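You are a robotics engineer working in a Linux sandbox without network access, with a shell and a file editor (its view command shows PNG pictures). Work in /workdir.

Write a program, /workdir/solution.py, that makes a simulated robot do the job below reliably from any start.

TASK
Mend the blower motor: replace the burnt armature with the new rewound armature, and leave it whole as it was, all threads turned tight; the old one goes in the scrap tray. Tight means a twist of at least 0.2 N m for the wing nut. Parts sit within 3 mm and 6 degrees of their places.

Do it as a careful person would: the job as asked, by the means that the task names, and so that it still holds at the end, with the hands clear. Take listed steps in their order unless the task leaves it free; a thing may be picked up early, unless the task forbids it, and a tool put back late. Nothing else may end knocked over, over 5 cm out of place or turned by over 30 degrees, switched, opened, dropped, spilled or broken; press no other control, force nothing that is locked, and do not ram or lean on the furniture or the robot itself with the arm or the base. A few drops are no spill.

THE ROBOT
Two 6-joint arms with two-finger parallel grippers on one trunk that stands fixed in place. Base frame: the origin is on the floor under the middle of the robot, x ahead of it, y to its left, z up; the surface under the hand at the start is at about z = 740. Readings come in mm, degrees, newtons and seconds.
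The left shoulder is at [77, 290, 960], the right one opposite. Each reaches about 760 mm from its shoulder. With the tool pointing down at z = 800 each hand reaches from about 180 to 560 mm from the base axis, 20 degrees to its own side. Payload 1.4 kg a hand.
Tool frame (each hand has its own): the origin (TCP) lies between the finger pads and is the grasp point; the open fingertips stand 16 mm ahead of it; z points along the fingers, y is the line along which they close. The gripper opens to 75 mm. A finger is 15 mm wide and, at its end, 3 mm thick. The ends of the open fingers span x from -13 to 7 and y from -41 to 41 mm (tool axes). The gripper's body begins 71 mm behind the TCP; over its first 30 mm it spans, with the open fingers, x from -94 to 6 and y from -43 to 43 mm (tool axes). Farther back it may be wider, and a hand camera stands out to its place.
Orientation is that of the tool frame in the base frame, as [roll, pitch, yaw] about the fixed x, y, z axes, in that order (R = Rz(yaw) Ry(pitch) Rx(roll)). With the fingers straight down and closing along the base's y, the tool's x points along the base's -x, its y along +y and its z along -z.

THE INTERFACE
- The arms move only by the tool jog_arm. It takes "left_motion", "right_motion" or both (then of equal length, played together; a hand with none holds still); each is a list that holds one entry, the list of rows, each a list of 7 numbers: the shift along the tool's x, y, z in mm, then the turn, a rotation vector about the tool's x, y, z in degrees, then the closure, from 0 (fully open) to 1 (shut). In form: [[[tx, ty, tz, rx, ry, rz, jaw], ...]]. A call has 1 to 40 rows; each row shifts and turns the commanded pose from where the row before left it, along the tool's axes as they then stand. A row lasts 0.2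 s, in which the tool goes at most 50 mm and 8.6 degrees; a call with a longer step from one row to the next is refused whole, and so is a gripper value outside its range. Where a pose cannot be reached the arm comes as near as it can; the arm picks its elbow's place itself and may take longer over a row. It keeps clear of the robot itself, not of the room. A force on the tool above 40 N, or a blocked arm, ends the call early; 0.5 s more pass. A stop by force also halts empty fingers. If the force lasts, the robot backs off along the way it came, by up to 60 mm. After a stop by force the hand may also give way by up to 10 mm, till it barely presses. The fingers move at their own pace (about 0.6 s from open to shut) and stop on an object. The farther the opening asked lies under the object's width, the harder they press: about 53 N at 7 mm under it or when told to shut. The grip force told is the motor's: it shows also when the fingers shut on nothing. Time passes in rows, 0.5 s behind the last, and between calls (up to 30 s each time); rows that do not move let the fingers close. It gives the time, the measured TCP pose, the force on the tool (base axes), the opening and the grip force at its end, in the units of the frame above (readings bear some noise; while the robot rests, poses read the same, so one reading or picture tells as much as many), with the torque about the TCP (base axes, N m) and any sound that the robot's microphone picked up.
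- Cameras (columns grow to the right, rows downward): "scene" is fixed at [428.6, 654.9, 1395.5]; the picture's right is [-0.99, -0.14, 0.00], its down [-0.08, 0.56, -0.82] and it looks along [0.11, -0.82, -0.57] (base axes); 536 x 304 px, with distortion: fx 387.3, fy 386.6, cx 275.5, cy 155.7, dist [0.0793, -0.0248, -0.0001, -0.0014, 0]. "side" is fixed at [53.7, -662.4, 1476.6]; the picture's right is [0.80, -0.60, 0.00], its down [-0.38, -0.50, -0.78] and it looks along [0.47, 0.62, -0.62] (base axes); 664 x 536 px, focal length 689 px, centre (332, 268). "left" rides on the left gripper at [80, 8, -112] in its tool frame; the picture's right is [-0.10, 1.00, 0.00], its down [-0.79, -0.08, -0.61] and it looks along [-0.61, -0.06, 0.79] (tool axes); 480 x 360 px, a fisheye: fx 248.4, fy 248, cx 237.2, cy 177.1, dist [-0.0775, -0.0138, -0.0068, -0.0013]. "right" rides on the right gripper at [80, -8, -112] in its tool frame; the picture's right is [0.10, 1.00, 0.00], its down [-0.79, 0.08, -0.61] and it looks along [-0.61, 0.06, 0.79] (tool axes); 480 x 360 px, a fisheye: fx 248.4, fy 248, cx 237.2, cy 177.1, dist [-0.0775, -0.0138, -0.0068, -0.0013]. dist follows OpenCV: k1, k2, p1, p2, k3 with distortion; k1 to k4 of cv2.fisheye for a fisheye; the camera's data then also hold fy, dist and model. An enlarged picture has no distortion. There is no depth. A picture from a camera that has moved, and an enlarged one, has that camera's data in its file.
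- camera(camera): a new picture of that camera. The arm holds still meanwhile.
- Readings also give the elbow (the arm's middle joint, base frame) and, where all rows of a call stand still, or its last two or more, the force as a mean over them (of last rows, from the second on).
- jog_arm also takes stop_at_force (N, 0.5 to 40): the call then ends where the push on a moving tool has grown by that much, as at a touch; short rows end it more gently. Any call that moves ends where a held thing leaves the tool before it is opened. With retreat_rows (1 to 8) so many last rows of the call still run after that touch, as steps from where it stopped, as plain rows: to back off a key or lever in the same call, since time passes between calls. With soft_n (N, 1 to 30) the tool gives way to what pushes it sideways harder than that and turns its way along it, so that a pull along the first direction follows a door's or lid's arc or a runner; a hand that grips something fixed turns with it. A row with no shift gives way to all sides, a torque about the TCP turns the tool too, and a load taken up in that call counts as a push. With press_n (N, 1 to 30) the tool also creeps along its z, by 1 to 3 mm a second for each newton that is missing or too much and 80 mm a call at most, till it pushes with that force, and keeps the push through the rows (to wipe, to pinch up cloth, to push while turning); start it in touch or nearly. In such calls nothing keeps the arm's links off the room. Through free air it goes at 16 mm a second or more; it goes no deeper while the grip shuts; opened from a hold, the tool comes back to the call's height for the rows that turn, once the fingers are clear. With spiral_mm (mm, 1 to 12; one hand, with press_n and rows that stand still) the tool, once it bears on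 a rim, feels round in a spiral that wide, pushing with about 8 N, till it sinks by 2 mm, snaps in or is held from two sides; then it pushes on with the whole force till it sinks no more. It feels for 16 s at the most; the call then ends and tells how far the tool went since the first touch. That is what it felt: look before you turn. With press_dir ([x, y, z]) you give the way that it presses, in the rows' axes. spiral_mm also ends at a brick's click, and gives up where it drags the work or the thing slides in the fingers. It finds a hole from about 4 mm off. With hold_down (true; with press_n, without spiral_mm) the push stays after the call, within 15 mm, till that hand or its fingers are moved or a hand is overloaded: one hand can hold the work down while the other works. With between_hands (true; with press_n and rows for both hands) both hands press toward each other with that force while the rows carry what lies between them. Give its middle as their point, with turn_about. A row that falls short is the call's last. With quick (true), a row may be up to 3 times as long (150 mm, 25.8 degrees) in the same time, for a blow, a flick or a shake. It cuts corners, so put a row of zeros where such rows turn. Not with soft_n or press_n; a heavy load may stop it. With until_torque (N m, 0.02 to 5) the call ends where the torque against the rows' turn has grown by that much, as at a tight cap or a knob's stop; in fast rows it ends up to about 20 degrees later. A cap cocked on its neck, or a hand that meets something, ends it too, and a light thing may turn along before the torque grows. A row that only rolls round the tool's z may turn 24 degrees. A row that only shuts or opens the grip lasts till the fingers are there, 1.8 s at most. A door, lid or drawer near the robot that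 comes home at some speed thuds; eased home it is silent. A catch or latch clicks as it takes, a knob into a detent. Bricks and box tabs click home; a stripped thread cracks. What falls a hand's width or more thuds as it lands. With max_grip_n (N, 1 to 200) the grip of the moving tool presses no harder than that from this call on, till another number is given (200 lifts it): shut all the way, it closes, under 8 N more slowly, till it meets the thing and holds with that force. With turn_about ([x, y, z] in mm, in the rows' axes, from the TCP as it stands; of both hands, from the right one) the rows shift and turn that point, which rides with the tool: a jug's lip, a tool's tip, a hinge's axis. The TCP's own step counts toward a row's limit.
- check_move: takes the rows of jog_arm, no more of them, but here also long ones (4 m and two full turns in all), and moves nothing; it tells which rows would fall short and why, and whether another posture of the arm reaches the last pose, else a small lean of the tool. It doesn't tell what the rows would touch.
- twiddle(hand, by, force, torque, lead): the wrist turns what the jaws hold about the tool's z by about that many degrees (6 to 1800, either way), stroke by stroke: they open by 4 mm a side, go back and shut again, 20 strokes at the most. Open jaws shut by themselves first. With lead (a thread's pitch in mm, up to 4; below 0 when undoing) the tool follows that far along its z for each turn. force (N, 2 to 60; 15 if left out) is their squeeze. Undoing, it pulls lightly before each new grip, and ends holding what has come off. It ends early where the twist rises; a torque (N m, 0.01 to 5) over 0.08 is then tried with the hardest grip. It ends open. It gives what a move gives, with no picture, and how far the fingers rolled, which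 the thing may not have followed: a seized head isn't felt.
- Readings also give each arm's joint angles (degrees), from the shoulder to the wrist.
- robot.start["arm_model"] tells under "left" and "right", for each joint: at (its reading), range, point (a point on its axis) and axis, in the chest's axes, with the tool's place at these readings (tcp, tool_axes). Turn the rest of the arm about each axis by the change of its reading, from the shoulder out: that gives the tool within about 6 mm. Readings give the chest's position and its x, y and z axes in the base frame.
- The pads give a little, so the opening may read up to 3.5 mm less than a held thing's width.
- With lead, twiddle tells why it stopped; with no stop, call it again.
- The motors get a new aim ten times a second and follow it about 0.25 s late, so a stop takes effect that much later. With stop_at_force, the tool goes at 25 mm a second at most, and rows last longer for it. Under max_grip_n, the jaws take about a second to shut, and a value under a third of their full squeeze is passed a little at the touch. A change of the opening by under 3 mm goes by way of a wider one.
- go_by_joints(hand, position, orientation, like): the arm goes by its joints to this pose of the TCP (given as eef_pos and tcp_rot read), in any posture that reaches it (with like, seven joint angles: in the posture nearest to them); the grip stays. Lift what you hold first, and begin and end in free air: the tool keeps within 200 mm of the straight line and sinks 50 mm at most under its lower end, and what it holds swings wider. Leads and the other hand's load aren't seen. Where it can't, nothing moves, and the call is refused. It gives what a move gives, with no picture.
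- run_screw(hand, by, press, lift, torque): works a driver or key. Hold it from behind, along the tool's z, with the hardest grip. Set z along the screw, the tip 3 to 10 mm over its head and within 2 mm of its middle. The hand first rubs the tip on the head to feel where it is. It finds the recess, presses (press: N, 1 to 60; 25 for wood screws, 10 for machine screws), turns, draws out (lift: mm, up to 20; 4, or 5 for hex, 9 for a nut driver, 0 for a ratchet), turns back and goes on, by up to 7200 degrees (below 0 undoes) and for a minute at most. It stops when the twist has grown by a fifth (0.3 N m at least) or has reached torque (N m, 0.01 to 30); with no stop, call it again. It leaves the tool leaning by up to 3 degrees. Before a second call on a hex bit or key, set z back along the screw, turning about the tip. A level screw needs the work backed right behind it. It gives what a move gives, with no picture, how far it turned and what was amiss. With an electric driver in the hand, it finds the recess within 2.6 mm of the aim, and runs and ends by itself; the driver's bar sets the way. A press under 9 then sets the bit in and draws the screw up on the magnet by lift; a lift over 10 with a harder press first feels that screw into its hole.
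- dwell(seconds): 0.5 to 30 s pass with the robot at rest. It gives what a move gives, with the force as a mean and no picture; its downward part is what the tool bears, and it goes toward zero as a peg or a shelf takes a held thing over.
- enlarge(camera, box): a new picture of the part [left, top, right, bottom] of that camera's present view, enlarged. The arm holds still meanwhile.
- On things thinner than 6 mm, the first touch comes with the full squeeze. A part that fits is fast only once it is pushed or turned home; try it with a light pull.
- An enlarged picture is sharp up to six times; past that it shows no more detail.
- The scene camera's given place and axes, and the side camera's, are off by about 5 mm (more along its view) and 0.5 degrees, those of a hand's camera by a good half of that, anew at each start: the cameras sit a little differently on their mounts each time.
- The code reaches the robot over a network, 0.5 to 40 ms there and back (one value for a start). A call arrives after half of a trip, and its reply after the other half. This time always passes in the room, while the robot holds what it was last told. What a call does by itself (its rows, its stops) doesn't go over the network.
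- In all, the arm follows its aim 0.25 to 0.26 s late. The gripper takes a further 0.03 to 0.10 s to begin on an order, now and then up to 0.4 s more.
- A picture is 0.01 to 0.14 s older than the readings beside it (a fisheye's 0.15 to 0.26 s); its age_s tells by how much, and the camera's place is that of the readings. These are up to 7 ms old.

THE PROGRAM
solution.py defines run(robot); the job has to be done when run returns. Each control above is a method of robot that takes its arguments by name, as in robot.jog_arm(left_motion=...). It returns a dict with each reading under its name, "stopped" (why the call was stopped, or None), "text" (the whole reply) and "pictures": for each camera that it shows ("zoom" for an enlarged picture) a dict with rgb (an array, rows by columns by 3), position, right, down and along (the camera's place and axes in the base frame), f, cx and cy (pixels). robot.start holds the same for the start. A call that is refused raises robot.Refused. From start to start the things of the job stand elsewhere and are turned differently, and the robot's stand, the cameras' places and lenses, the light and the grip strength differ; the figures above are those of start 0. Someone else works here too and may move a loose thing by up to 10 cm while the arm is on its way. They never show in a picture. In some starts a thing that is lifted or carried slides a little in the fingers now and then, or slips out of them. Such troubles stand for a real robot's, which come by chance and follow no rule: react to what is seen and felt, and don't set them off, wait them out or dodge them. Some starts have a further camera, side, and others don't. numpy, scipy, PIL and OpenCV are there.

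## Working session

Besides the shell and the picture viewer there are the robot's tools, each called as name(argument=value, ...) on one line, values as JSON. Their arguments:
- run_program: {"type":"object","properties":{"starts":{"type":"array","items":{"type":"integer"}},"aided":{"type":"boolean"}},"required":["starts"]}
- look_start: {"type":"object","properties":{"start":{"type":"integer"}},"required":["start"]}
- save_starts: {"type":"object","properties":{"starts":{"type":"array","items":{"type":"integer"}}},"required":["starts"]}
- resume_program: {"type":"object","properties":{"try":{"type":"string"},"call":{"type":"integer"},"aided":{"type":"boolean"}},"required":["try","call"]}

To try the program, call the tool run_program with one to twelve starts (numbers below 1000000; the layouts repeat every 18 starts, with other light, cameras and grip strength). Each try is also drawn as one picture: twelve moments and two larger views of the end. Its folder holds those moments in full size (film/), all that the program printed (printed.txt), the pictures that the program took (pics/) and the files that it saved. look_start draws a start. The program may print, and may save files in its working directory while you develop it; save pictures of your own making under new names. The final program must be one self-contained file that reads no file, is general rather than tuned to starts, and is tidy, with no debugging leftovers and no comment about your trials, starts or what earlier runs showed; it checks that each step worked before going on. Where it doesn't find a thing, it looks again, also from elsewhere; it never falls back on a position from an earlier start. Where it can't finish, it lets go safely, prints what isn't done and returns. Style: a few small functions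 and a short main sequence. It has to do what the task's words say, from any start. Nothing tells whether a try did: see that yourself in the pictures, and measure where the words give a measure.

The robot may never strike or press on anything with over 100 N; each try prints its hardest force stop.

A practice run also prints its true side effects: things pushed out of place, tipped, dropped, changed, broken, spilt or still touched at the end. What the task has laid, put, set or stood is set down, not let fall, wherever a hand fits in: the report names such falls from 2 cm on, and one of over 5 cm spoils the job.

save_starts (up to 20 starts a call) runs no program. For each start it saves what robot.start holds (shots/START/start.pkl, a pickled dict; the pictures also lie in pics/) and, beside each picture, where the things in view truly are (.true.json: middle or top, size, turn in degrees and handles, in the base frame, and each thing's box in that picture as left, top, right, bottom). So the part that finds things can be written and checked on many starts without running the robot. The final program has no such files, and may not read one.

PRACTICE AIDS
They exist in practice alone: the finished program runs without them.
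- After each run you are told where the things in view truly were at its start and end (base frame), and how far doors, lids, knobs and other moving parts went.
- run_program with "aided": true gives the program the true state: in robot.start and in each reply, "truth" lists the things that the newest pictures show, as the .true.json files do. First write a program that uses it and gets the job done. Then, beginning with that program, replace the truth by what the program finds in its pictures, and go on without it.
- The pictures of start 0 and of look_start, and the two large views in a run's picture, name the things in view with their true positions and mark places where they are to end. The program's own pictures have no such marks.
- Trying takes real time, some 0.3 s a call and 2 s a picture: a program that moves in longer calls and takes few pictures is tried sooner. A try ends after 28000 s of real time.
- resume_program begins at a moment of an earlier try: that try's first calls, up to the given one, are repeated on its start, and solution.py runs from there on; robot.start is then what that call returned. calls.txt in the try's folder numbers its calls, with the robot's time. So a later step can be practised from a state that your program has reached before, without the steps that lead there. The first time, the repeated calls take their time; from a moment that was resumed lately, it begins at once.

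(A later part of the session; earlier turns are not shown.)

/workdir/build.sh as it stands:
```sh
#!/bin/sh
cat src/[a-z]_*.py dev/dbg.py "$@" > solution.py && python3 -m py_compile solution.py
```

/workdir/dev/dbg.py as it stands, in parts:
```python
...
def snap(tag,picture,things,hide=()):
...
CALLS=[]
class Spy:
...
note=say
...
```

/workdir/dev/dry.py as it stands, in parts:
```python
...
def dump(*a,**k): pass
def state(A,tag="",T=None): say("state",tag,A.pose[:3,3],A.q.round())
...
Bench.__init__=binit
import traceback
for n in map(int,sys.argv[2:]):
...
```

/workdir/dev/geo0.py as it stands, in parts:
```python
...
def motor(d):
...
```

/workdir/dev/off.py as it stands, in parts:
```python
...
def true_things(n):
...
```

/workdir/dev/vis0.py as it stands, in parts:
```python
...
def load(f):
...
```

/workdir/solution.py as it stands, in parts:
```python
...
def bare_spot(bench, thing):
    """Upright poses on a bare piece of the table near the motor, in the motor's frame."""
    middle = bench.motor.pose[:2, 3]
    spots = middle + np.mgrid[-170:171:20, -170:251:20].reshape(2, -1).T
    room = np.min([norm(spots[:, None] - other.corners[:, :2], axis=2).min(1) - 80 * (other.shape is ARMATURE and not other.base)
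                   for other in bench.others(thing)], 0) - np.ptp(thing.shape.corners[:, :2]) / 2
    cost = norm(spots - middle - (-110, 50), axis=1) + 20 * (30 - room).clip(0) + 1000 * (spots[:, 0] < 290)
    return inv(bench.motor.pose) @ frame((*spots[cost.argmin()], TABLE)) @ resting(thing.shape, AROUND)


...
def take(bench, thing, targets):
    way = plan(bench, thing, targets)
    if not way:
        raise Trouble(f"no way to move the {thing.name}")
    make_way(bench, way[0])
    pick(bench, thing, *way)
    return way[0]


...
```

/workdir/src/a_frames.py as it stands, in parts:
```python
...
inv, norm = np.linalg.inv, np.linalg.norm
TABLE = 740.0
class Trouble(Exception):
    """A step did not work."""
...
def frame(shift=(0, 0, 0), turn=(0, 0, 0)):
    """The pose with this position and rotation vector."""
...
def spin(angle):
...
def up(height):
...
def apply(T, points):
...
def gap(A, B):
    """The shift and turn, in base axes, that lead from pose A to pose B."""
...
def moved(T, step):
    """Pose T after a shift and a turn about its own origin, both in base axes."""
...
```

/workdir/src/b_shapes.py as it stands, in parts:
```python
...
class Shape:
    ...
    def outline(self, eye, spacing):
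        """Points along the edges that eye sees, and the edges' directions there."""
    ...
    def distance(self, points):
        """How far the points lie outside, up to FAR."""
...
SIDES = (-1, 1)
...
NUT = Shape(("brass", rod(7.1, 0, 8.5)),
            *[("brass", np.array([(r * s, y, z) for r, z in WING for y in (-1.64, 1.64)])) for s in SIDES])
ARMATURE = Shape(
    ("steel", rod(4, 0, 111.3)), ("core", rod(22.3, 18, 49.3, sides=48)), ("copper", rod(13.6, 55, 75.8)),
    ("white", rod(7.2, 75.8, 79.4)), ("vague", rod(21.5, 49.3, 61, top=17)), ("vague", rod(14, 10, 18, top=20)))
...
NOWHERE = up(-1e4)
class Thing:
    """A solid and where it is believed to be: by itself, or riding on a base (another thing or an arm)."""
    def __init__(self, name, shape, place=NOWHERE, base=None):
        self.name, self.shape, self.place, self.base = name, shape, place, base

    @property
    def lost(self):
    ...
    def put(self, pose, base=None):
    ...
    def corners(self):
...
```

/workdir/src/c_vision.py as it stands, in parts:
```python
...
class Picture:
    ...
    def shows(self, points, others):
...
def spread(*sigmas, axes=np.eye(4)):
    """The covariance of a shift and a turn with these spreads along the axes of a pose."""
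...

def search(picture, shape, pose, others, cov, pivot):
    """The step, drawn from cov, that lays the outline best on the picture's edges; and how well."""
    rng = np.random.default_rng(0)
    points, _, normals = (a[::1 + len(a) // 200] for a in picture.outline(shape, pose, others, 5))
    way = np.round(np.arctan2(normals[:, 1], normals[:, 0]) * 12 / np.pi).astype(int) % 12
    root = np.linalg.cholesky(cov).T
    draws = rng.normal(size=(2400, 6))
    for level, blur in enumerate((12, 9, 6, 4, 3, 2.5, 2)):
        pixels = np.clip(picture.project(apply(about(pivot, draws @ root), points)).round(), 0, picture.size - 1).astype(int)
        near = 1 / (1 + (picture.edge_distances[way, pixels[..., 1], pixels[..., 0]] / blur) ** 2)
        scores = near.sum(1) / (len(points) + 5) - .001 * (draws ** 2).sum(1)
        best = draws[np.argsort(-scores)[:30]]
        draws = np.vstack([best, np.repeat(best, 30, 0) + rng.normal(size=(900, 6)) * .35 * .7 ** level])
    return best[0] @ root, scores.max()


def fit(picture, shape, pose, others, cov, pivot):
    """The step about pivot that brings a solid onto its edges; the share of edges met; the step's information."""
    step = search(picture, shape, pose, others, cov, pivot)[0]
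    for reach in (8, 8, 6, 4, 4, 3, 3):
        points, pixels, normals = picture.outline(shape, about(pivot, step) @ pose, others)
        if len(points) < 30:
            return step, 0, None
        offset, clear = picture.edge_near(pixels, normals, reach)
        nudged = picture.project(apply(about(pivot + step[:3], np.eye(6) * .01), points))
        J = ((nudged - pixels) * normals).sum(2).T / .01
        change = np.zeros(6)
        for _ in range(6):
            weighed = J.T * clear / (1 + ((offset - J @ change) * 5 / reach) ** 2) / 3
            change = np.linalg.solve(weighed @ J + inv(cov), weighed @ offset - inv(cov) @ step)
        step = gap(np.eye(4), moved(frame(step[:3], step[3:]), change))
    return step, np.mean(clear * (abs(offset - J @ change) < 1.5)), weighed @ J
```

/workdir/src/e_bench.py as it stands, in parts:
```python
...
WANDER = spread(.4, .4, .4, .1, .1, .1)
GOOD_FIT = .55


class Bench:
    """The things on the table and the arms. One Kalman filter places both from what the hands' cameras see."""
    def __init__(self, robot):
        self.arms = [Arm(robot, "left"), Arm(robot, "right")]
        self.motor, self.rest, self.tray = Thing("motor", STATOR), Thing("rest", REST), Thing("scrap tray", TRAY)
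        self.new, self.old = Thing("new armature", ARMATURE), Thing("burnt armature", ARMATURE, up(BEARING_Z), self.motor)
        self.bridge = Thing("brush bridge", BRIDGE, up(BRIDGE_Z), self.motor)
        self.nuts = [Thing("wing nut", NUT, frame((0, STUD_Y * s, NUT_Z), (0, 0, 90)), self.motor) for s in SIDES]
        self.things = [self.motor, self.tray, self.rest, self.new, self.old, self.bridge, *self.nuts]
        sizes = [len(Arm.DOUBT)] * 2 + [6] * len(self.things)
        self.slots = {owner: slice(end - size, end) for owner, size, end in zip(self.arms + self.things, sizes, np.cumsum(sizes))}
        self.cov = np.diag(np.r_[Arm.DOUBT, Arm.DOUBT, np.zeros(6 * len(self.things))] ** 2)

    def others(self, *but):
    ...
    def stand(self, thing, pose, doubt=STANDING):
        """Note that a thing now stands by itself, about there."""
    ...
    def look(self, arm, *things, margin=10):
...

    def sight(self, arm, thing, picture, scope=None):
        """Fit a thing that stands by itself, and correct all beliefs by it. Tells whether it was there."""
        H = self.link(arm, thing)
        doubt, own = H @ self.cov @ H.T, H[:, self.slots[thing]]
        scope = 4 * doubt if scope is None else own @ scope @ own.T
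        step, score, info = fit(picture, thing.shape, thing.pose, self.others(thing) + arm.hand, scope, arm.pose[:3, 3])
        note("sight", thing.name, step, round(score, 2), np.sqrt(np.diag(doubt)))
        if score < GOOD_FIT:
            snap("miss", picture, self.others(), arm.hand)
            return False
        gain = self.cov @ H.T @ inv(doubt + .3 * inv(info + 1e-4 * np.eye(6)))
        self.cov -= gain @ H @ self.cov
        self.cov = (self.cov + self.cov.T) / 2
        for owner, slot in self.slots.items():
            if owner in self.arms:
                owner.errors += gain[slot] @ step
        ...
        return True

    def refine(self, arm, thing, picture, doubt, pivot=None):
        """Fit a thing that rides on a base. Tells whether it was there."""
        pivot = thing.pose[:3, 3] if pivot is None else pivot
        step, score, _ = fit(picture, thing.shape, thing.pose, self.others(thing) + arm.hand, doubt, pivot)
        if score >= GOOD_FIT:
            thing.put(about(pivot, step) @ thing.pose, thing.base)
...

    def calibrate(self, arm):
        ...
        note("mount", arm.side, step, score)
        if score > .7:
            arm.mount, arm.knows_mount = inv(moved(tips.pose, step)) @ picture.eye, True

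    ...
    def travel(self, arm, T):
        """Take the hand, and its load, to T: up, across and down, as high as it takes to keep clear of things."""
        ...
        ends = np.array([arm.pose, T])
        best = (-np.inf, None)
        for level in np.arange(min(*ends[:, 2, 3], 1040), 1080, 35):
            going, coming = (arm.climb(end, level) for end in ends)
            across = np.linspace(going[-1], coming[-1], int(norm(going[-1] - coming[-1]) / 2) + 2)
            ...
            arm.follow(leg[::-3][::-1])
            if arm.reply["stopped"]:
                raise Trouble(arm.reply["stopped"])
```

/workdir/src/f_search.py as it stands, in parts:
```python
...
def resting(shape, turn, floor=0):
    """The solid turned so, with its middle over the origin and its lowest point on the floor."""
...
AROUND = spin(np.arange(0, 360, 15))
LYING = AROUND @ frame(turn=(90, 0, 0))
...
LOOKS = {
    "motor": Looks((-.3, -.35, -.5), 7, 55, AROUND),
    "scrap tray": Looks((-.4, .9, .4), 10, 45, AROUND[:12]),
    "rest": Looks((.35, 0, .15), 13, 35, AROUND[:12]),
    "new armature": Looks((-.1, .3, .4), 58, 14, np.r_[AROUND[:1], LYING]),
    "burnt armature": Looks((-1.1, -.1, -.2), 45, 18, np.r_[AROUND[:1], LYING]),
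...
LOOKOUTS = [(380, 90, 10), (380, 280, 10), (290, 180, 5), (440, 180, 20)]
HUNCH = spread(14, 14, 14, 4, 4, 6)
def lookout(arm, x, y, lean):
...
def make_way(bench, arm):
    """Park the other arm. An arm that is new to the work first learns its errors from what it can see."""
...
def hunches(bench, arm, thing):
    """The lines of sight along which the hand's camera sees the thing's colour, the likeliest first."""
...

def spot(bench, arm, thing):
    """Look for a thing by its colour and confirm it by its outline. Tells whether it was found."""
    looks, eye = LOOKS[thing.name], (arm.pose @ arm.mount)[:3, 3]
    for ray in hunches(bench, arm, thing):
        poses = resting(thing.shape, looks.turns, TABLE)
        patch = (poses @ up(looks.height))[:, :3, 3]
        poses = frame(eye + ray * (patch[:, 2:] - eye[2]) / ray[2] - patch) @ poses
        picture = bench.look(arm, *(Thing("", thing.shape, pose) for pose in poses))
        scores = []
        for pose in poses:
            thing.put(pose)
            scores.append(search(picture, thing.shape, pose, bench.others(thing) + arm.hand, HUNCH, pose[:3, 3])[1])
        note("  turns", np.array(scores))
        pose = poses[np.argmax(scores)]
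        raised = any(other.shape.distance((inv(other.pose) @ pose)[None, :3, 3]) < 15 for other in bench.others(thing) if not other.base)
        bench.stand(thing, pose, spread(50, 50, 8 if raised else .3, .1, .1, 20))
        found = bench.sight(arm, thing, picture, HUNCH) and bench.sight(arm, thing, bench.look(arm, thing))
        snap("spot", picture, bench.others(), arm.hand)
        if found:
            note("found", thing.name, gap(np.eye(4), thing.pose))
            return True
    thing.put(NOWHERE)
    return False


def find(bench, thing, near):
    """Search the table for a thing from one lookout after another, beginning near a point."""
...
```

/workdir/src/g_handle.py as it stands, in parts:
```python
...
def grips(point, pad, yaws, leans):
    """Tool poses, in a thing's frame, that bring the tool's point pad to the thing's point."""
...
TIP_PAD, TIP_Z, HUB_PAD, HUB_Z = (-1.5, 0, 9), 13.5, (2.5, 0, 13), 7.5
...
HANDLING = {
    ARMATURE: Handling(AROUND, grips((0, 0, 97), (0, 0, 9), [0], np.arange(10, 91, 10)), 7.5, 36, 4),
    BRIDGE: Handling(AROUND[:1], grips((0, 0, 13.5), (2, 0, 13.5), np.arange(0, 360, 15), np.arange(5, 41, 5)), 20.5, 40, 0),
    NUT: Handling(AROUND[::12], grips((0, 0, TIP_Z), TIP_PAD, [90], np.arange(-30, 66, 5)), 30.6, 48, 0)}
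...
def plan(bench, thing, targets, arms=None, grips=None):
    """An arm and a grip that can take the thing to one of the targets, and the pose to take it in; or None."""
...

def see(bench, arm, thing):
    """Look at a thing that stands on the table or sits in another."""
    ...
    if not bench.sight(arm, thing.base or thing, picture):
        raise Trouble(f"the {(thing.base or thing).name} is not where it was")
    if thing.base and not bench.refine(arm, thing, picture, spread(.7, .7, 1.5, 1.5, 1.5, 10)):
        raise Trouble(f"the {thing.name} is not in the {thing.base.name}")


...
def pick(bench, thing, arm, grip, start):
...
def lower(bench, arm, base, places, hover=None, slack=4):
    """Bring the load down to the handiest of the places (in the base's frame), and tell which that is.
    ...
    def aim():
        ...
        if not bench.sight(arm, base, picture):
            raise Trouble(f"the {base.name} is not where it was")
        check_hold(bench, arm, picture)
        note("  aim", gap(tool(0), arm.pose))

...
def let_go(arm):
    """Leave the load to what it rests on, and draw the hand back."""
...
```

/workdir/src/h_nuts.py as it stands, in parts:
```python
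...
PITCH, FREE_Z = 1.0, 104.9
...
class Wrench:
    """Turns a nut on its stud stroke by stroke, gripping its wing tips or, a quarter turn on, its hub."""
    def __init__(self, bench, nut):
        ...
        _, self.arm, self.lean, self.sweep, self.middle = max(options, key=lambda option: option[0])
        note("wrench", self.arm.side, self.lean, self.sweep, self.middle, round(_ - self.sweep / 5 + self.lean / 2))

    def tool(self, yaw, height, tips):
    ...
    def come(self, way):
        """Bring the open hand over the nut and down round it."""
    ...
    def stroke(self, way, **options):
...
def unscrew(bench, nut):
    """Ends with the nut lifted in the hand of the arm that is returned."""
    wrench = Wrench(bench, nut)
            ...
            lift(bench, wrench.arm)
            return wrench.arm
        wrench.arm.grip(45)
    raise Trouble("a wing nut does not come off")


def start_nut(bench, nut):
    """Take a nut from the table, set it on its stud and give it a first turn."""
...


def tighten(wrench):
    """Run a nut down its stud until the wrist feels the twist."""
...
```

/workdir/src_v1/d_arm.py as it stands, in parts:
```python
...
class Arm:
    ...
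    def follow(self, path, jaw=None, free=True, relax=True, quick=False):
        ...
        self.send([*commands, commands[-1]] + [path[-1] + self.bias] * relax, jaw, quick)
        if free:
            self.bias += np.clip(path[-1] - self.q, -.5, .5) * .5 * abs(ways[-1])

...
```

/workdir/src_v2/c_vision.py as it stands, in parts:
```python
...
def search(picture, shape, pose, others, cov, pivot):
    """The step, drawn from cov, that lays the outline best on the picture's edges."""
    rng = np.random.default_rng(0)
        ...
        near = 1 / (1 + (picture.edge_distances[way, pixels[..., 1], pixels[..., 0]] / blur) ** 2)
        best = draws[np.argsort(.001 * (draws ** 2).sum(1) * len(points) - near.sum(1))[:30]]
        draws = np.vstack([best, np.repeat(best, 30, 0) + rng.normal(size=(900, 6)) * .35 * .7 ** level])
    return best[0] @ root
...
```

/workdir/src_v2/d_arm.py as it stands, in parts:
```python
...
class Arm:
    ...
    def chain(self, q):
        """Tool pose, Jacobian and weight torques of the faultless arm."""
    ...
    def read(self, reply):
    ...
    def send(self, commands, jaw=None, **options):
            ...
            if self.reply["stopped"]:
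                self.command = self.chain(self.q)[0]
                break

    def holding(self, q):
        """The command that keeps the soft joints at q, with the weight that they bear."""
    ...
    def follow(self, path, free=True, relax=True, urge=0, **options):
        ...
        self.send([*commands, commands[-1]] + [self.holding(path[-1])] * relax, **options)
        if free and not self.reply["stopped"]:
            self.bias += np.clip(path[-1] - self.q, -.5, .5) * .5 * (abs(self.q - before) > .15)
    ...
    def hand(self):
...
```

```bash
cd /workdir; export PYTHONPATH=$PYTHONPATH:dev; cat runs/030_start7/log.txt | cut -c1-220; ls runs/030_start7; cat dev/sheet.py
```

```text
travel right [ 270. -300. 1020.] level 1012 spare 20.0 [40. 40.]
travel left [380.  90. 990.] level 990 spare 20.0 [40. 40.]
mount left [-5.81 -0.42  2.1   0.1   0.17 -0.13] 0.67782634
hunches motor [[488, 104], [700, 40]] [0.14 0.17]
  turns [0.33 0.27 0.21 0.23 0.24 0.29 0.37 0.24 0.24 0.24 0.2  0.3  0.31 0.27 0.21 0.23 0.26 0.29 0.37 0.22 0.21 0.2  0.21 0.32]
sight motor [-13.82  -0.49  -0.37   0.9   -2.07   0.29] 0.37 [ 54.72 123.03  20.15   3.54   4.2   20.32]
  turns [0.8  0.63 0.26 0.21 0.26 0.31 0.37 0.32 0.26 0.25 0.25 0.57 0.78 0.58 0.26 0.23 0.23 0.32 0.37 0.33 0.28 0.25 0.24 0.56]
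sight motor [ 3.32  9.68  2.43 -1.03 -2.48  0.26] 0.81 [52.17 64.21 20.14  3.54  4.2  20.32]
sight motor [ 0.31 -0.26  0.14  0.03  0.03  0.01] 0.83 [0.84 0.57 0.46 0.12 0.15 0.11]
found motor [487.22 118.   740.    -0.    -0.     0.95]
cpu 8.950367550000001
travel left [380.  90. 990.] level 987 spare 20.0 [40. 40.]
mount left [-5.79 -0.41  2.11  0.14  0.19 -0.1 ] 0.7072773
sight motor [ 3.36 -0.22 -1.75 -0.08 -0.44  0.01] 0.89 [0.53 0.5  0.61 0.14 0.13 0.13]
hunches scrap tray [[548, -312]] [0.3]
  turns [0.76 0.78 0.16 0.25 0.07 0.65 0.74 0.77 0.14 0.23 0.2  0.61]
sight scrap tray [ 53.25  15.77  -9.82   1.49  -0.45 -10.46] 0.76 [149.07  76.66   1.     0.18   0.19  20.11]
sight scrap tray [ 3.34  3.7  -1.73  0.17  0.1   0.09] 0.7 [1.91 1.99 0.93 0.2  0.19 0.23]
found scrap tray [ 581.89 -271.2   739.77   -0.15    0.01   11.65]
cpu 2.6950677780000003
hunches rest [[536, -60]] [0.23]
  turns [0.66 0.74 0.47 0.31 0.31 0.25 0.32 0.29 0.26 0.24 0.29 0.31]
sight rest [18.37 -3.11  3.53  0.52  0.85 -3.23] 0.76 [75.98 71.14  0.9   0.21  0.21 20.05]
sight rest [-0.2   0.2   0.38  0.07  0.03  0.06] 0.74 [0.73 0.68 0.8  0.14 0.17 0.13]
found rest [542.03 -70.55 740.01   0.09   0.09  11.33]
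cpu 2.729361732000001
hunches new armature [[592, -80]] [0.27]
  turns [0.71 0.25 0.27 0.33 0.42 0.47 0.39 0.32 0.29 0.25 0.26 0.28 0.28 0.27 0.28 0.32 0.32 0.36 0.31 0.29 0.27 0.27 0.3  0.29 0.24]
sight new armature [19.33 -3.13 -4.26  0.35 -0.26 -1.14] 0.78 [81.26 86.02  0.93  0.18  0.19 20.03]
sight new armature [-0.71 -1.11 -0.72 -0.01 -0.09  0.29] 0.74 [ 9.42 10.56  0.69  0.14  0.16  2.85]
found new armature [606.91 -87.13 739.4    0.03  -0.15  -1.9 ]
cpu 3.804778509
travel left [ 270.  300. 1020.] level 993 spare 5.0 [25. 25.]
travel right [380. -90. 990.] level 990 spare 5.0 [25. 25.]
mount right [-2.42 -0.33  4.24  0.    0.13 -0.05] 0.64856654
sight motor [-47.01   3.19   2.5   -1.15  -0.75 -14.17] 0.87 [17.47 18.32 20.18  3.54  4.2   3.75]
sight scrap tray [ 7.14 -5.29 -2.55  0.34  0.37  0.05] 0.38 [1.35 1.43 0.97 0.19 0.19 0.23]
sight rest [ 0.67 -5.13 -1.59 -0.34  0.03 -0.24] 0.82 [1.3  1.36 1.   0.21 0.22 0.24]
sight new armature [-2.25 -1.54 -2.    0.17  0.04  0.79] 0.68 [1.23 6.18 0.74 0.19 0.19 1.94]
calls.pkl
calls.txt
film
film.png
log.txt
pics
printed.txt
solution.py
start0.pkl
v001_wide_motor.jpg
v002_miss.jpg
v003_spot.jpg
v004_spot.jpg
v005_wide_scrap_tray.jpg
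v006_spot.jpg
v007_wide_rest.jpg
v008_spot.jpg
v009_wide_new_armature.jpg
v010_spot.jpg
v011_miss.jpg
import cv2,numpy as np,sys,glob
def sheet(ims,out,cols=4,size=480,labels=None):
    cells=[]
    for i,im in enumerate(ims):
        lab=labels[i] if labels else None
        if isinstance(im,str):
            lab=lab or im.split('/')[-1][:-4]; im=cv2.imread(im)
        k=size/max(im.shape[:2]); im=cv2.resize(im,None,fx=k,fy=k,interpolation=cv2.INTER_AREA if k<1 else cv2.INTER_CUBIC)
        c=np.zeros((size,size,3),np.uint8); c[:im.shape[0],:im.shape[1]]=im[:size,:size]
        if lab: cv2.putText(c,str(lab),(3,14),0,.5,(0,255,255),1)
        cells.append(c)
    while len(cells)%cols: cells.append(np.zeros((size,size,3),np.uint8))
    cv2.imwrite(out,np.vstack([np.hstack(cells[i:i+cols]) for i in range(0,len(cells),cols)]))
if __name__=='__main__':
    d=sys.argv[1]; cols=int(sys.argv[2]); size=int(sys.argv[3])
    fs=[f for n in sys.argv[4:] for f in sorted(glob.glob(f'{d}/pics/{int(n):03d}_*.png'))]
    sheet(fs,'my/a.png',cols,size)
```

```bash
cd /workdir; export PYTHONPATH=$PYTHONPATH:dev; rm -f .gitignore
cat > dev/ed.py <<'E'
import re
def sub(f,a,b,n=1):
    f='/workdir/src/'+f if '/' not in f else f
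    s=open(f).read(); assert a in s,(f,a); open(f,'w').write(s.replace(a,b) if n==0 else s.replace(a,b,n))
def cut(f,name,new=''):
    """Replace a top-level function or a method by new text."""
    f='/workdir/src/'+f; s=open(f).read()
    m=re.search(r'^( *)def '+name+r'\(.*?(?=^\1\S|^\S|\Z)',s,flags=re.S|re.M); assert m,name
    body=m.group(0); tail=body[len(body.rstrip('\n')):]
    open(f,'w').write(s[:m.start()]+(new.strip('\n')+tail if new else '')+s[m.end():])
E
python3 - <<'E'
from ed import *
sub('e_bench.py','def sight(self, arm, thing, picture, scope=None):','def sight(self, arm, thing, picture, hunch=None):')
sub('e_bench.py','scope = 4 * doubt if scope is None else own @ scope @ own.T','scope = 4 * doubt if hunch is None else inv(inv(4 * doubt) + inv(own @ hunch @ own.T))')
sub('e_bench.py','if score > .7:','if score >= GOOD_FIT:')
cut('f_search.py','spot','''
def spot(bench, arm, thing):
    """Look for a thing by its colour and confirm it by its outline."""
    looks, eye = LOOKS[thing.name], (arm.pose @ arm.mount)[:3, 3]
    for ray in hunches(bench, arm, thing):
        poses = resting(thing.shape, looks.turns, TABLE)
        patch = (poses @ up(looks.height))[:, :3, 3]
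        poses = frame(eye + ray * (patch[:, 2:] - eye[2]) / ray[2] - patch) @ poses
        picture = bench.look(arm, *(Thing("", thing.shape, pose) for pose in poses))
        fits = []
        for pose in poses:
            thing.put(pose)
            step, score = search(picture, thing.shape, pose, bench.others(thing) + arm.hand, HUNCH, pose[:3, 3])
            fits.append((score, moved(pose, step * [1, 1, 0, 0, 0, 1])))
        pose = max(fits, key=lambda found: found[0])[1]
        raised = any(other.shape.distance((inv(other.pose) @ pose)[None, :3, 3]) < 15 for other in bench.others(thing) if not other.base)
        bench.stand(thing, pose, spread(50, 50, 8 if raised else .3, .1, .1, 20))
        in_view = picture.shows(apply(pose, thing.shape.surface), arm.hand).mean()
        note("  turns", np.array([f[0] for f in fits]), "in view", in_view.round(2), raised)
        found = in_view > .85 and bench.sight(arm, thing, picture, HUNCH) and bench.sight(arm, thing, bench.look(arm, thing))
        snap("spot", picture, bench.others(), arm.hand)
        if found:
            note("found", thing.name, gap(np.eye(4), thing.pose))
            return
    thing.put(NOWHERE)
''')
cut('f_search.py','find','''
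def find(bench, *things):
    """Search the table for lost things, from one lookout after another."""
    for post in LOOKOUTS:
        for arm in bench.arms:
            if any(thing.lost for thing in things):
                make_way(bench, arm)
                bench.travel(arm, lookout(arm, *post))
            for thing in things:
                if thing.lost:
                    spot(bench, arm, thing)
    for thing in things:
        if thing.lost and thing is not bench.rest:
            raise Trouble(f"cannot find the {thing.name}")
''')
E
cat > dev/x15.py <<'E'

def run(robot):
    robot=Spy(robot); bench=Bench(robot); L,R=bench.arms
    find(bench,*bench.things[:4])
    make_way(bench,R)
    for t in bench.things[:4]: print(t.name,gap(np.eye(4),t.pose)[[0,1,2,5]].round())
E
./build.sh dev/x15.py
```

```text
(no output)
```

run_program(starts=[0,1,4,7,8,9,10,14,15,16])

```text
start 0: the program ran to its end; ended at 34 s after 27 calls; force stops 0; side effects: none; picture: runs/031_start0/film.png
truly, at the start (base frame, mm): rewound armature middle [634.0, 115.0, 796.0], turned 174.0 degrees; brush bridge middle [497.0, 70.0, 831.0], turned -90.0 degrees; wing nut middle [497.0, 116.0, 848.0], turned -90.0 degrees; wing nut middle [497.0, 24.0, 848.0], turned -90.0 degrees; burnt armature middle [497.0, 70.0, 806.0], turned -90.0 degrees; scrap top [515.0, -350.0, 744.0], turned -90.0 degrees
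truly, at the end (base frame, mm): rewound armature middle [634.0, 115.0, 796.0], turned 174.0 degrees; brush bridge middle [497.0, 70.0, 831.0], turned -90.0 degrees; wing nut middle [497.0, 116.0, 848.0], turned -90.0 degrees; wing nut middle [497.0, 24.0, 848.0], turned -90.0 degrees; burnt armature middle [497.0, 70.0, 806.0], turned -90.0 degrees; scrap top [515.0, -350.0, 744.0], turned -90.0 degrees; scrap tray middle [515.0, -350.0, 755.0], turned -90.0 degrees
motor [502.  70. 741.   1.]
scrap tray [ 528. -353.  740.    1.]
rest [ 504. -151.  740.    1.]
new armature [644. 118. 739.  -4.]

start 1: the program ran to its end; ended at 32 s after 25 calls; force stops 0; side effects: none; picture: runs/031_start1/film.png
truly, at the start (base frame, mm): rewound armature middle [447.0, 308.0, 796.0], turned -38.0 degrees; brush bridge middle [547.0, 220.0, 831.0], turned -90.0 degrees; wing nut middle [547.0, 266.0, 848.0], turned -90.0 degrees; wing nut middle [547.0, 174.0, 848.0], turned -90.0 degrees; burnt armature middle [547.0, 220.0, 806.0], turned -90.0 degrees; scrap top [565.0, -200.0, 744.0], turned -90.0 degrees; scrap tray middle [565.0, -200.0, 755.0], turned -90.0 degrees
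truly, at the end (base frame, mm): rewound armature middle [447.0, 308.0, 796.0], turned -38.0 degrees; brush bridge middle [547.0, 220.0, 831.0], turned -90.0 degrees; wing nut middle [547.0, 266.0, 848.0], turned -90.0 degrees; wing nut middle [547.0, 174.0, 848.0], turned -90.0 degrees; burnt armature middle [547.0, 220.0, 806.0], turned -90.0 degrees; scrap top [565.0, -200.0, 744.0], turned -90.0 degrees; scrap tray middle [565.0, -200.0, 755.0], turned -90.0 degrees; leaflet middle [769.0, 24.0, 873.0], turned -93.0 degrees
motor [533. 228. 740.   3.]
scrap tray [ 576. -192.  740.    3.]
rest [544.   7. 740.   3.]
new armature [430. 313. 740.   0.]

start 4: the program ran to its end; ended at 35 s after 28 calls; force stops 0; side effects: none; picture: runs/031_start4/film.png
truly, at the start (base frame, mm): rewound armature middle [591.0, 6.0, 796.0], turned -89.0 degrees; brush bridge middle [497.0, 70.0, 831.0], turned -90.0 degrees; wing nut middle [497.0, 116.0, 848.0], turned -90.0 degrees; wing nut middle [497.0, 24.0, 848.0], turned -90.0 degrees; burnt armature middle [497.0, 70.0, 806.0], turned -90.0 degrees; scrap top [515.0, -350.0, 744.0], turned -90.0 degrees
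truly, at the end (base frame, mm): rewound armature middle [591.0, 6.0, 796.0], turned -89.0 degrees; brush bridge middle [497.0, 70.0, 831.0], turned -90.0 degrees; wing nut middle [497.0, 116.0, 848.0], turned -90.0 degrees; wing nut middle [497.0, 24.0, 848.0], turned -90.0 degrees; burnt armature middle [497.0, 70.0, 806.0], turned -90.0 degrees; scrap top [515.0, -350.0, 744.0], turned -90.0 degrees; scrap tray middle [515.0, -350.0, 755.0], turned -90.0 degrees
motor [493.  61. 740.  -1.]
scrap tray [ 507. -361.  740.   -1.]
rest [ 488. -160.  740.   -1.]
new armature [591.  -2. 740.   4.]

start 7: the program ran to its end; ended at 40 s after 28 calls; force stops 0; side effects: none; picture: runs/031_start7/film.png
truly, at the start (base frame, mm): rewound armature middle [552.0, -124.0, 796.0], turned 157.0 degrees; brush bridge middle [497.0, 120.0, 831.0], turned -90.0 degrees; wing nut middle [497.0, 166.0, 848.0], turned -90.0 degrees; wing nut middle [497.0, 74.0, 848.0], turned -90.0 degrees; burnt armature middle [497.0, 120.0, 806.0], turned -90.0 degrees; scrap top [515.0, -300.0, 744.0], turned -90.0 degrees; scrap tray middle [515.0, -300.0, 755.0], turned -90.0 degrees
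truly, at the end (base frame, mm): rewound armature middle [552.0, -124.0, 796.0], turned 157.0 degrees; brush bridge middle [497.0, 120.0, 831.0], turned -90.0 degrees; wing nut middle [497.0, 166.0, 848.0], turned -90.0 degrees; wing nut middle [497.0, 74.0, 848.0], turned -90.0 degrees; burnt armature middle [497.0, 120.0, 806.0], turned -90.0 degrees; scrap top [515.0, -300.0, 744.0], turned -90.0 degrees; scrap tray middle [515.0, -300.0, 755.0], turned -90.0 degrees; leaflet middle [702.0, 169.0, 873.0], turned -90.0 degrees
motor [495. 116. 740.  -0.]
scrap tray [ 512. -305.  740.   -0.]
rest [ 492. -104.  740.   -0.]
new armature [ 551. -129.  740.    2.]

start 8: the program ran to its end; ended at 33 s after 25 calls; force stops 0; side effects: none; picture: runs/031_start8/film.png
truly, at the start (base frame, mm): rewound armature middle [619.0, 113.0, 796.0], turned -133.0 degrees; brush bridge middle [497.0, 270.0, 831.0], turned -90.0 degrees; wing nut middle [497.0, 316.0, 848.0], turned -90.0 degrees; wing nut middle [497.0, 224.0, 848.0], turned -90.0 degrees; burnt armature middle [497.0, 270.0, 806.0], turned -90.0 degrees; scrap top [515.0, -150.0, 744.0], turned -90.0 degrees; scrap tray middle [515.0, -150.0, 755.0], turned -90.0 degrees
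truly, at the end (base frame, mm): rewound armature middle [619.0, 113.0, 796.0], turned -133.0 degrees; brush bridge middle [497.0, 270.0, 831.0], turned -90.0 degrees; wing nut middle [497.0, 316.0, 848.0], turned -90.0 degrees; wing nut middle [497.0, 224.0, 848.0], turned -90.0 degrees; burnt armature middle [497.0, 270.0, 806.0], turned -90.0 degrees; scrap top [515.0, -150.0, 744.0], turned -90.0 degrees; scrap tray middle [515.0, -150.0, 755.0], turned -90.0 degrees
motor [509. 260. 740.  -3.]
scrap tray [ 510. -161.  740.   -2.]
rest [497.  40. 740.  -2.]
new armature [629.  99. 739.   2.]

start 9: the program ran to its end; ended at 35 s after 27 calls; force stops 0; side effects: none; picture: runs/031_start9/film.png
truly, at the start (base frame, mm): rewound armature middle [517.0, -97.0, 804.0], turned -147.0 degrees; brush bridge middle [497.0, 120.0, 831.0], turned -90.0 degrees; wing nut middle [497.0, 166.0, 848.0], turned -90.0 degrees; wing nut middle [497.0, 74.0, 848.0], turned -90.0 degrees; burnt armature middle [497.0, 120.0, 806.0], turned -90.0 degrees; scrap top [515.0, -300.0, 744.0], turned -90.0 degrees; scrap tray middle [515.0, -300.0, 755.0], turned -90.0 degrees
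truly, at the end (base frame, mm): rewound armature middle [517.0, -97.0, 804.0], turned -147.0 degrees; brush bridge middle [497.0, 120.0, 831.0], turned -90.0 degrees; wing nut middle [497.0, 166.0, 848.0], turned -90.0 degrees; wing nut middle [497.0, 74.0, 848.0], turned -90.0 degrees; burnt armature middle [497.0, 120.0, 806.0], turned -90.0 degrees; scrap top [515.0, -300.0, 744.0], turned -90.0 degrees; scrap tray middle [515.0, -300.0, 755.0], turned -90.0 degrees
motor [502. 116. 740.  -3.]
scrap tray [ 502. -309.  740.   -2.]
rest [ 491. -104.  740.   -2.]
new armature [ 517. -104.  744.   -2.]

start 10: the program ran to its end; ended at 36 s after 27 calls; force stops 0; side effects: none; picture: runs/031_start10/film.png
truly, at the start (base frame, mm): rewound armature middle [425.0, 126.0, 796.0], turned -35.0 degrees; brush bridge middle [497.0, 220.0, 831.0], turned -90.0 degrees; wing nut middle [497.0, 266.0, 848.0], turned -90.0 degrees; wing nut middle [497.0, 174.0, 848.0], turned -90.0 degrees; burnt armature middle [497.0, 220.0, 806.0], turned -90.0 degrees; scrap top [515.0, -200.0, 744.0], turned -90.0 degrees; scrap tray middle [515.0, -200.0, 755.0], turned -90.0 degrees
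truly, at the end (base frame, mm): rewound armature middle [425.0, 126.0, 796.0], turned -35.0 degrees; brush bridge middle [497.0, 220.0, 831.0], turned -90.0 degrees; wing nut middle [497.0, 266.0, 848.0], turned -90.0 degrees; wing nut middle [497.0, 174.0, 848.0], turned -90.0 degrees; burnt armature middle [497.0, 220.0, 806.0], turned -90.0 degrees; scrap top [515.0, -200.0, 744.0], turned -90.0 degrees; scrap tray middle [515.0, -200.0, 755.0], turned -90.0 degrees
motor [496. 214. 740.  -2.]
scrap tray [ 500. -209.  740.   -2.]
rest [487.  -6. 740.  -2.]
new armature [421. 123. 740.  -2.]

start 14: the program ran to its end; ended at 37 s after 27 calls; force stops 0; side effects: none; picture: runs/031_start14/film.png
truly, at the start (base frame, mm): rewound armature middle [389.0, 115.0, 796.0], turned 137.0 degrees; brush bridge middle [497.0, 120.0, 831.0], turned -90.0 degrees; wing nut middle [497.0, 166.0, 848.0], turned -90.0 degrees; wing nut middle [497.0, 74.0, 848.0], turned -90.0 degrees; burnt armature middle [497.0, 120.0, 806.0], turned -90.0 degrees; scrap top [515.0, -300.0, 744.0], turned -90.0 degrees; scrap tray middle [515.0, -300.0, 755.0], turned -90.0 degrees
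truly, at the end (base frame, mm): rewound armature middle [389.0, 115.0, 796.0], turned 137.0 degrees; brush bridge middle [497.0, 120.0, 831.0], turned -90.0 degrees; wing nut middle [497.0, 166.0, 848.0], turned -90.0 degrees; wing nut middle [497.0, 74.0, 848.0], turned -90.0 degrees; burnt armature middle [497.0, 120.0, 806.0], turned -90.0 degrees; scrap top [515.0, -300.0, 744.0], turned -90.0 degrees; scrap tray middle [515.0, -300.0, 755.0], turned -90.0 degrees
motor [496. 122. 740.   2.]
scrap tray [ 533. -298.  740.    3.]
rest [504. -98. 740.   3.]
new armature [389. 113. 740.  -6.]

start 15: the program ran to its end; ended at 62 s after 44 calls; force stops 0; side effects: none; picture: runs/031_start15/film.png
truly, at the start (base frame, mm): rewound armature middle [269.0, 179.0, 796.0], turned 8.0 degrees; brush bridge middle [447.0, 170.0, 831.0], turned -90.0 degrees; wing nut middle [447.0, 216.0, 848.0], turned -90.0 degrees; wing nut middle [447.0, 124.0, 848.0], turned -90.0 degrees; burnt armature middle [447.0, 170.0, 806.0], turned -90.0 degrees; scrap top [465.0, -250.0, 744.0], turned -90.0 degrees; scrap tray middle [465.0, -250.0, 755.0], turned -90.0 degrees
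truly, at the end (base frame, mm): rewound armature middle [269.0, 179.0, 796.0], turned 8.0 degrees; brush bridge middle [447.0, 170.0, 831.0], turned -90.0 degrees; wing nut middle [447.0, 216.0, 848.0], turned -90.0 degrees; wing nut middle [447.0, 124.0, 848.0], turned -90.0 degrees; burnt armature middle [447.0, 170.0, 806.0], turned -90.0 degrees; scrap top [465.0, -250.0, 744.0], turned -90.0 degrees; scrap tray middle [465.0, -250.0, 755.0], turned -90.0 degrees
motor [442. 170. 740.   1.]
scrap tray [ 472. -252.  740.    2.]
rest [446. -50. 740.   2.]
new armature [270. 176. 740.  -1.]

start 16: the program ran to its end; ended at 37 s after 26 calls; force stops 0; side effects: none; picture: runs/031_start16/film.png
truly, at the start (base frame, mm): rewound armature middle [349.0, 164.0, 796.0], turned -117.0 degrees; brush bridge middle [447.0, 270.0, 831.0], turned -90.0 degrees; wing nut middle [447.0, 316.0, 848.0], turned -90.0 degrees; wing nut middle [447.0, 224.0, 848.0], turned -90.0 degrees; burnt armature middle [447.0, 270.0, 806.0], turned -90.0 degrees; scrap top [465.0, -150.0, 744.0], turned -90.0 degrees; scrap tray middle [465.0, -150.0, 755.0], turned -90.0 degrees; leaflet middle [640.0, 191.0, 873.0], turned -95.0 degrees
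truly, at the end (base frame, mm): rewound armature middle [349.0, 164.0, 796.0], turned -117.0 degrees; brush bridge middle [447.0, 270.0, 831.0], turned -90.0 degrees; wing nut middle [447.0, 316.0, 848.0], turned -90.0 degrees; wing nut middle [447.0, 224.0, 848.0], turned -90.0 degrees; burnt armature middle [447.0, 270.0, 806.0], turned -90.0 degrees; scrap top [465.0, -150.0, 744.0], turned -90.0 degrees; scrap tray middle [465.0, -150.0, 755.0], turned -90.0 degrees; leaflet middle [640.0, 191.0, 873.0], turned -95.0 degrees
motor [ 444.  267.  740. -179.]
scrap tray [ 471. -153.  740.    1.]
rest [446.  47. 740.   1.]
new armature [349. 161. 740.  -3.]
```

```bash
cd /workdir; export PYTHONPATH=$PYTHONPATH:dev
python3 - <<'E'
from ed import *
f='c_vision.py'
sub(f,"picture's edges; and how well.","picture's edges.")
sub(f,'''        scores = near.sum(1) / (len(points) + 5) - .001 * (draws ** 2).sum(1)
        best = draws[np.argsort(-scores)[:30]]
''','''        best = draws[np.argsort(.001 * (draws ** 2).sum(1) * len(points) - near.sum(1))[:30]]
''')
sub(f,'return best[0] @ root, scores.max()','return best[0] @ root')
sub(f,'cov, pivot)[0]\n','cov, pivot)\n')
f='f_search.py'
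sub(f,'step, score = search(picture,','step, score, _ = fit(picture,')
sub(f,'''def find(bench, *things):
    """Search the table for lost things, from one lookout after another."""
    for post in LOOKOUTS:
        for arm in bench.arms:
            if any(thing.lost for thing in things):
                make_way(bench, arm)
                bench.travel(arm, lookout(arm, *post))
            for thing in things:
                if thing.lost:
                    spot(bench, arm, thing)
    for thing in things:
''','''def spot_in_motor(bench, arm, thing):
    """Look for a part at its own place in the motor."""
    if thing.seat is not None and bench.sight(arm, bench.motor, bench.look(arm, bench.motor)):
        picture = bench.look(arm, Thing("", thing.shape, thing.seat, bench.motor), margin=15)
        for turn in AROUND[:12:3] if thing.shape is NUT else AROUND[:1]:
            thing.place, thing.base = thing.seat @ up(3) @ turn, bench.motor
            if bench.refine(arm, thing, picture, spread(1, 1, 4, 3, 3, 15 if thing.shape is NUT else 2)):
                return
        thing.put(NOWHERE)


def find(bench):
    """Search for whatever is lost, from one lookout after another."""
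    for post in LOOKOUTS:
        for arm in bench.arms:
            if any(thing.lost for thing in bench.things):
                make_way(bench, arm)
                bench.travel(arm, lookout(arm, *post))
            for thing in bench.things:
                for look_for in (spot, spot_in_motor):
                    if thing.lost and not thing.base:
                        look_for(bench, arm, thing)
    for thing in bench.things:
''')
f='b_shapes.py'
sub(f,'''        self.name, self.shape, self.place, self.base = name, shape, place, base
''','''        self.name, self.shape, self.place, self.base = name, shape, place, base
        self.seat = place if base else None
''')
f='d_arm.py'
sub(f,'''                self.command = self.chain(self.q)[0]
                break
''','''                why = self.reply["stopped"]
                self.read(self.robot.dwell(seconds=1))
                if self.load and self.opening < 2:
                    self.load.put(NOWHERE)
                    self.load, self.weight = None, 0
                self.command = self.chain(self.holding(self.q))[0]
                state(self, "STOPPED " + str(why))
                raise Trouble(f"the {self.side} arm was stopped: {why}")
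''')
sub(f,'if free and not self.reply["stopped"]:','if free:')
f='e_bench.py'
sub(f,'''            if arm.reply["stopped"]:
                raise Trouble(arm.reply["stopped"])
''','')
sub(f,'''        best = (-np.inf, None)
        for level in np.arange(min(*ends[:, 2, 3], 1040), 1080, 35):
''','''        hanging = -min(apply(ends @ arm.load.place, arm.load.shape.corners)[..., 2].min(1) - ends[:, 2, 3]) if arm.load else 16
        best = (-np.inf, None)
        for level in np.arange(np.clip(min(ends[:, 2, 3]), ABOVE_ALL + hanging, 1040), 1080, 35):
''')
sub(f,'GOOD_FIT = .55\n','GOOD_FIT = .55\nABOVE_ALL = TABLE + 135\n')
sub(f,'''        self.things = [self.motor''','''        self.new.seat = self.old.seat
        self.things = [self.motor''')
f='g_handle.py'
sub(f,'''        raise Trouble(f"the {(thing.base or thing).name} is not where it was")
''','''        lose(thing.base or thing)
''')
sub(f,'''        raise Trouble(f"the {thing.name} is not in the {thing.base.name}")
''','''        lose(thing)
''')
sub(f,'''            raise Trouble(f"the {base.name} is not where it was")
''','''            lose(base)
''')
sub(f,'''def see(bench''','''def lose(thing):
    thing.put(NOWHERE)
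    raise Trouble(f"the {thing.name} is not where it was")


def see(bench''')
E
cat > src/i_job.py <<'E'


# ---------------------------------------------------------------- the job

HOLES = (frame([(0, 45 * s, 8) for s in SIDES])[:, None] @ AROUND).reshape(-1, 4, 4)
IN_TRAY = resting(ARMATURE, np.array([spin(yaw) @ frame(turn=(tilt, 0, 0)) @ spin(roll) for tilt in (80, 60, -60, -80)
                                      for yaw in range(-40, 41, 20) for roll in range(0, 360, 45)]), 4)


def bare_spot(bench, thing):
    """Upright poses on a bare piece of the table near the motor, in the motor's frame."""
    middle = bench.motor.pose[:2, 3]
    spots = middle + np.mgrid[-170:171:20, -170:251:20].reshape(2, -1).T
    room = np.min([norm(spots[:, None] - other.corners[:, :2], axis=2).min(1) - 80 * (other.shape is ARMATURE and not other.base)
                   for other in bench.others(thing)], 0) - np.ptp(thing.shape.corners[:, :2]) / 2
    cost = norm(spots - middle - (-110, 50), axis=1) + 20 * (30 - room).clip(0) + 1000 * (spots[:, 0] < 290)
    return inv(bench.motor.pose) @ frame((*spots[cost.argmin()], TABLE)) @ resting(thing.shape, AROUND)


def set_aside(bench, arm):
    thing = arm.load
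    place = lower(bench, arm, bench.motor, bare_spot(bench, thing))
    bench.stand(thing, bench.motor.pose @ place, spread(2, 2, .3, .1, .1, 4))
    let_go(arm)
    see(bench, arm, thing)


def take(bench, thing, targets):
    if thing.base in bench.arms:
        return thing.base
    way = plan(bench, thing, targets)
    if not way:
        raise Trouble(f"no way to move the {thing.name}")
    make_way(bench, way[0])
    pick(bench, thing, *way)
    return way[0]


def seat(bench, thing, base, places, hover):
    arm = take(bench, thing, base.pose @ places)
    thing.place, thing.base = lower(bench, arm, base, places, hover), base
    let_go(arm)
    see(bench, arm, thing)


def take_off(bench, thing):
    """Take a wing nut or the bridge off the motor and set it aside."""
    if thing.base is bench.motor and thing.shape is NUT:
        unscrew(bench, thing)
    if thing.base:
        set_aside(bench, take(bench, thing, bench.motor.pose @ bare_spot(bench, thing)))


def scrap(bench, old):
    tray = bench.tray
    while old.base or (abs(apply(inv(tray.pose), old.middle[None])) > (45, 70, 35)).any():
        arm = take(bench, old, tray.pose @ IN_TRAY)
        lower(bench, arm, tray, IN_TRAY)
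        old.put(NOWHERE)
        let_go(arm)
        find(bench)


def put_in(bench, thing):
    """Seat the new armature or the bridge in the motor."""
    seat(bench, thing, bench.motor, thing.seat @ HANDLING[thing.shape].alike, 37)


def screw_on(bench, nut):
    wrench = Wrench(bench, nut)
    if nut.base is bench.motor:
        wrench.come(-1)
    else:
        start_nut(wrench)
    tighten(wrench)


def free_hands(bench):
    """After a mishap: open the hands that carry nothing."""
    for arm in bench.arms:
        if not arm.load:
            arm.grip(min(arm.opening + 25, 75))


def persist(bench, step, thing):
    """Try a step several times. Tells whether it worked."""
    for attempt in range(5):
        try:
            if attempt:
                free_hands(bench)
            find(bench)
            step(bench, thing)
            return True
        except Trouble as trouble:
            print(f"Trouble: {trouble}.")
            note("TROUBLE", len(CALLS), trouble)
            dump(bench, f"trouble{len(CALLS)}.pkl")
    return False


def mend(bench, first=0):
    steps = [("take off the first wing nut", take_off, bench.nuts[0]),
             ("take off the second wing nut", take_off, bench.nuts[1]),
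             ("take off the bridge", take_off, bench.bridge),
             ("put the burnt armature in the scrap tray", scrap, bench.old),
             ("put in the new armature", put_in, bench.new),
             ("put the bridge back", put_in, bench.bridge),
             ("tighten the first wing nut", screw_on, bench.nuts[0]),
             ("tighten the second wing nut", screw_on, bench.nuts[1])][first:]
    while steps and persist(bench, *steps[0][1:]):
        steps.pop(0)
        dump(bench, f"step{8 - len(steps)}.pkl")
    print("Not done: " + "; ".join(name for name, *_ in steps) + "." if steps else "The motor is mended.")
    make_way(bench, None)
E
python3 - <<'E'
from ed import *
f='h_nuts.py'
cut(f,'start_nut','''
def start_nut(wrench):
    """Take a nut from the table, set it on its stud and give it a first turn."""
    bench, arm, nut = wrench.bench, wrench.arm, wrench.nut
    grip = grips((0, 0, TIP_Z), TIP_PAD, [90], [wrench.lean])
    target = wrench.tool(wrench.middle + wrench.sweep / 2, FREE_Z, True) @ inv(grip)
    if not nut.base:
        way = plan(bench, nut, target, [arm], grip)
        if not way:
            raise Trouble("no way to take up a wing nut")
        pick(bench, nut, *way)
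    place = lower(bench, arm, bench.motor, inv(bench.motor.pose) @ target, hover=6, slack=1.2)
    nut.place, nut.base, arm.load = place, bench.motor, None
    wrench.stroke(-1)
    arm.grip(45)
''')
sub(f,'''        note("wrench"''','''        make_way(bench, self.arm)
        note("wrench"''')
sub(f,'''    """Ends with the nut lifted in the hand of the arm that is returned."""''','''    """Ends with the nut lifted in a hand."""''')
sub(f,'            return wrench.arm\n','            return\n')
E
cat > dev/x16.py <<'E'

def run(robot):
    mend(Bench(Spy(robot)))
E
python3 - <<'E'
s=open('/workdir/dev/dry.py').read()
s=s.replace("import traceback","""def spot(bench,arm,thing):
    t=TRUE[0]; M=frame((*t["brush bridge"]["centre"][:2],TABLE)); c=t["rewound armature"]["centre"]
    bench.stand(thing,{"motor":M,"rest":M@frame((-2,-220,0)),"scrap tray":M@frame((18,-420,0)),"new armature":frame((c[0],c[1],c[2]-56)),
      "burnt armature":M@frame((18,-420,0))@resting(ARMATURE,LYING[0],4)}[thing.name])
TRUE=[0]
import traceback""").replace("N=dict(","TRUE[0]=true_things(n); N=dict(")
open('/workdir/dev/dry.py','w').write(s)
E
(V=plan,TROUBLE python3 dev/dry.py dev/x16.py 0 1 3 4 7 8 9 > my/d1.txt &  V=plan,TROUBLE python3 dev/dry.py dev/x16.py 2 5 10 11 14 15 16 > my/d2.txt; wait); cat my/d1.txt my/d2.txt | tr -s ' \n' ' ' | sed 's/ s \([0-9]\)/ s\n\1/g; s/plan //g; s/.lean., //g'
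```

```text
0 brush bridge ('left', 24, 20) burnt armature ('right', 21, 40) new armature ('left', 21, 40) brush bridge ('left', 24, 20) wing nut ('left', 23, 25) wing nut ('left', 4, 5) The motor is mended. {'pics': 69, 'calls': 374, 'rows': 3156.0} 18 s
1 brush bridge ('left', 24, 20) burnt armature ('left', 18, 20) new armature ('left', 24, 20) brush bridge ('left', 24, 20) wing nut ('left', 22, 20) wing nut ('left', 18, 15) The motor is mended. {'pics': 66, 'calls': 456, 'rows': 3459.5} 15 s
3 brush bridge ('left', 25, 10) burnt armature ('right', 20, 40) new armature ('left', 24, 20) brush bridge ('left', 25, 10) wing nut ('left', 14, 5) wing nut ('left', 17, 5) The motor is mended. {'pics': 64, 'calls': 289, 'rows': 2787.5} 12 s
4 brush bridge ('left', 24, 20) burnt armature ('right', 21, 40) new armature ('left', 21, 40) brush bridge ('left', 24, 20) wing nut ('left', 23, 25) wing nut ('left', 4, 5) The motor is mended. {'pics': 69, 'calls': 374, 'rows': 3157.0} 14 s
7 brush bridge ('left', 24, 20) burnt armature ('right', 21, 40) new armature ('right', 21, 40) brush bridge ('left', 24, 20) wing nut ('left', 17, 15) wing nut ('left', 8, 5) The motor is mended. {'pics': 69, 'calls': 376, 'rows': 3213.0} 15 s
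8 brush bridge ('left', 24, 15) burnt armature ('left', 21, 40) new armature ('left', 21, 40) brush bridge ('left', 24, 15) wing nut ('left', 10, 5) wing nut ('left', 10, 5) The motor is mended. {'pics': 56, 'calls': 286, 'rows': 2771.5} 13 s
9 brush bridge ('left', 24, 20) burnt armature ('right', 21, 40) new armature ('left', 21, 40) brush bridge ('left', 24, 20) wing nut ('left', 17, 15) wing nut ('left', 8, 5) The motor is mended. {'pics': 69, 'calls': 373, 'rows': 3156.5} 16 s
2 brush bridge ('left', 24, 20) burnt armature ('right', 21, 40) new armature ('left', 24, 20) brush bridge ('left', 24, 20) wing nut ('left', 23, 25) wing nut ('left', 4, 5) The motor is mended. {'pics': 69, 'calls': 373, 'rows': 3151.5} 18 s
5 brush bridge ('left', 24, 15) burnt armature ('right', 19, 50) new armature ('left', 24, 20) brush bridge ('left', 24, 15) wing nut ('left', 5, 5) wing nut ('left', 10, 5) The motor is mended. {'pics': 64, 'calls': 290, 'rows': 2816.0} 14 s
10 brush bridge ('left', 24, 15) burnt armature ('left', 19, 50) new armature ('left', 24, 20) brush bridge ('left', 24, 15) wing nut ('left', 8, 5) wing nut ('left', 10, 5) The motor is mended. {'pics': 56, 'calls': 286, 'rows': 2775.5} 13 s
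11 brush bridge ('left', 25, 10) burnt armature ('left', 21, 40) new armature ('left', 23, 30) brush bridge ('left', 25, 10) wing nut ('left', 17, 5) wing nut ('left', 17, 5) The motor is mended. {'pics': 56, 'calls': 286, 'rows': 2761.5} 12 s
14 brush bridge ('left', 24, 20) burnt armature ('right', 21, 40) new armature ('left', 24, 20) brush bridge ('left', 24, 20) wing nut ('left', 17, 15) wing nut ('left', 8, 5) The motor is mended. {'pics': 69, 'calls': 376, 'rows': 3187.0} 12 s
15 brush bridge ('left', 25, 10) burnt armature ('right', 20, 40) new armature ('left', 25, 10) brush bridge ('left', 25, 10) wing nut ('left', 14, 5) wing nut ('left', 17, 5) The motor is mended. {'pics': 64, 'calls': 290, 'rows': 2813.0} 14 s
16 brush bridge ('left', 25, 10) burnt armature ('left', 21, 40) new armature ('left', 25, 10) brush bridge ('left', 25, 10) wing nut ('left', 17, 5) wing nut ('left', 17, 5) The motor is mended. {'pics': 56, 'calls': 289, 'rows': 2772.0} 12 s 
```

```bash
cd /workdir; ./build.sh dev/x16.py
```

```text
(no output)
```

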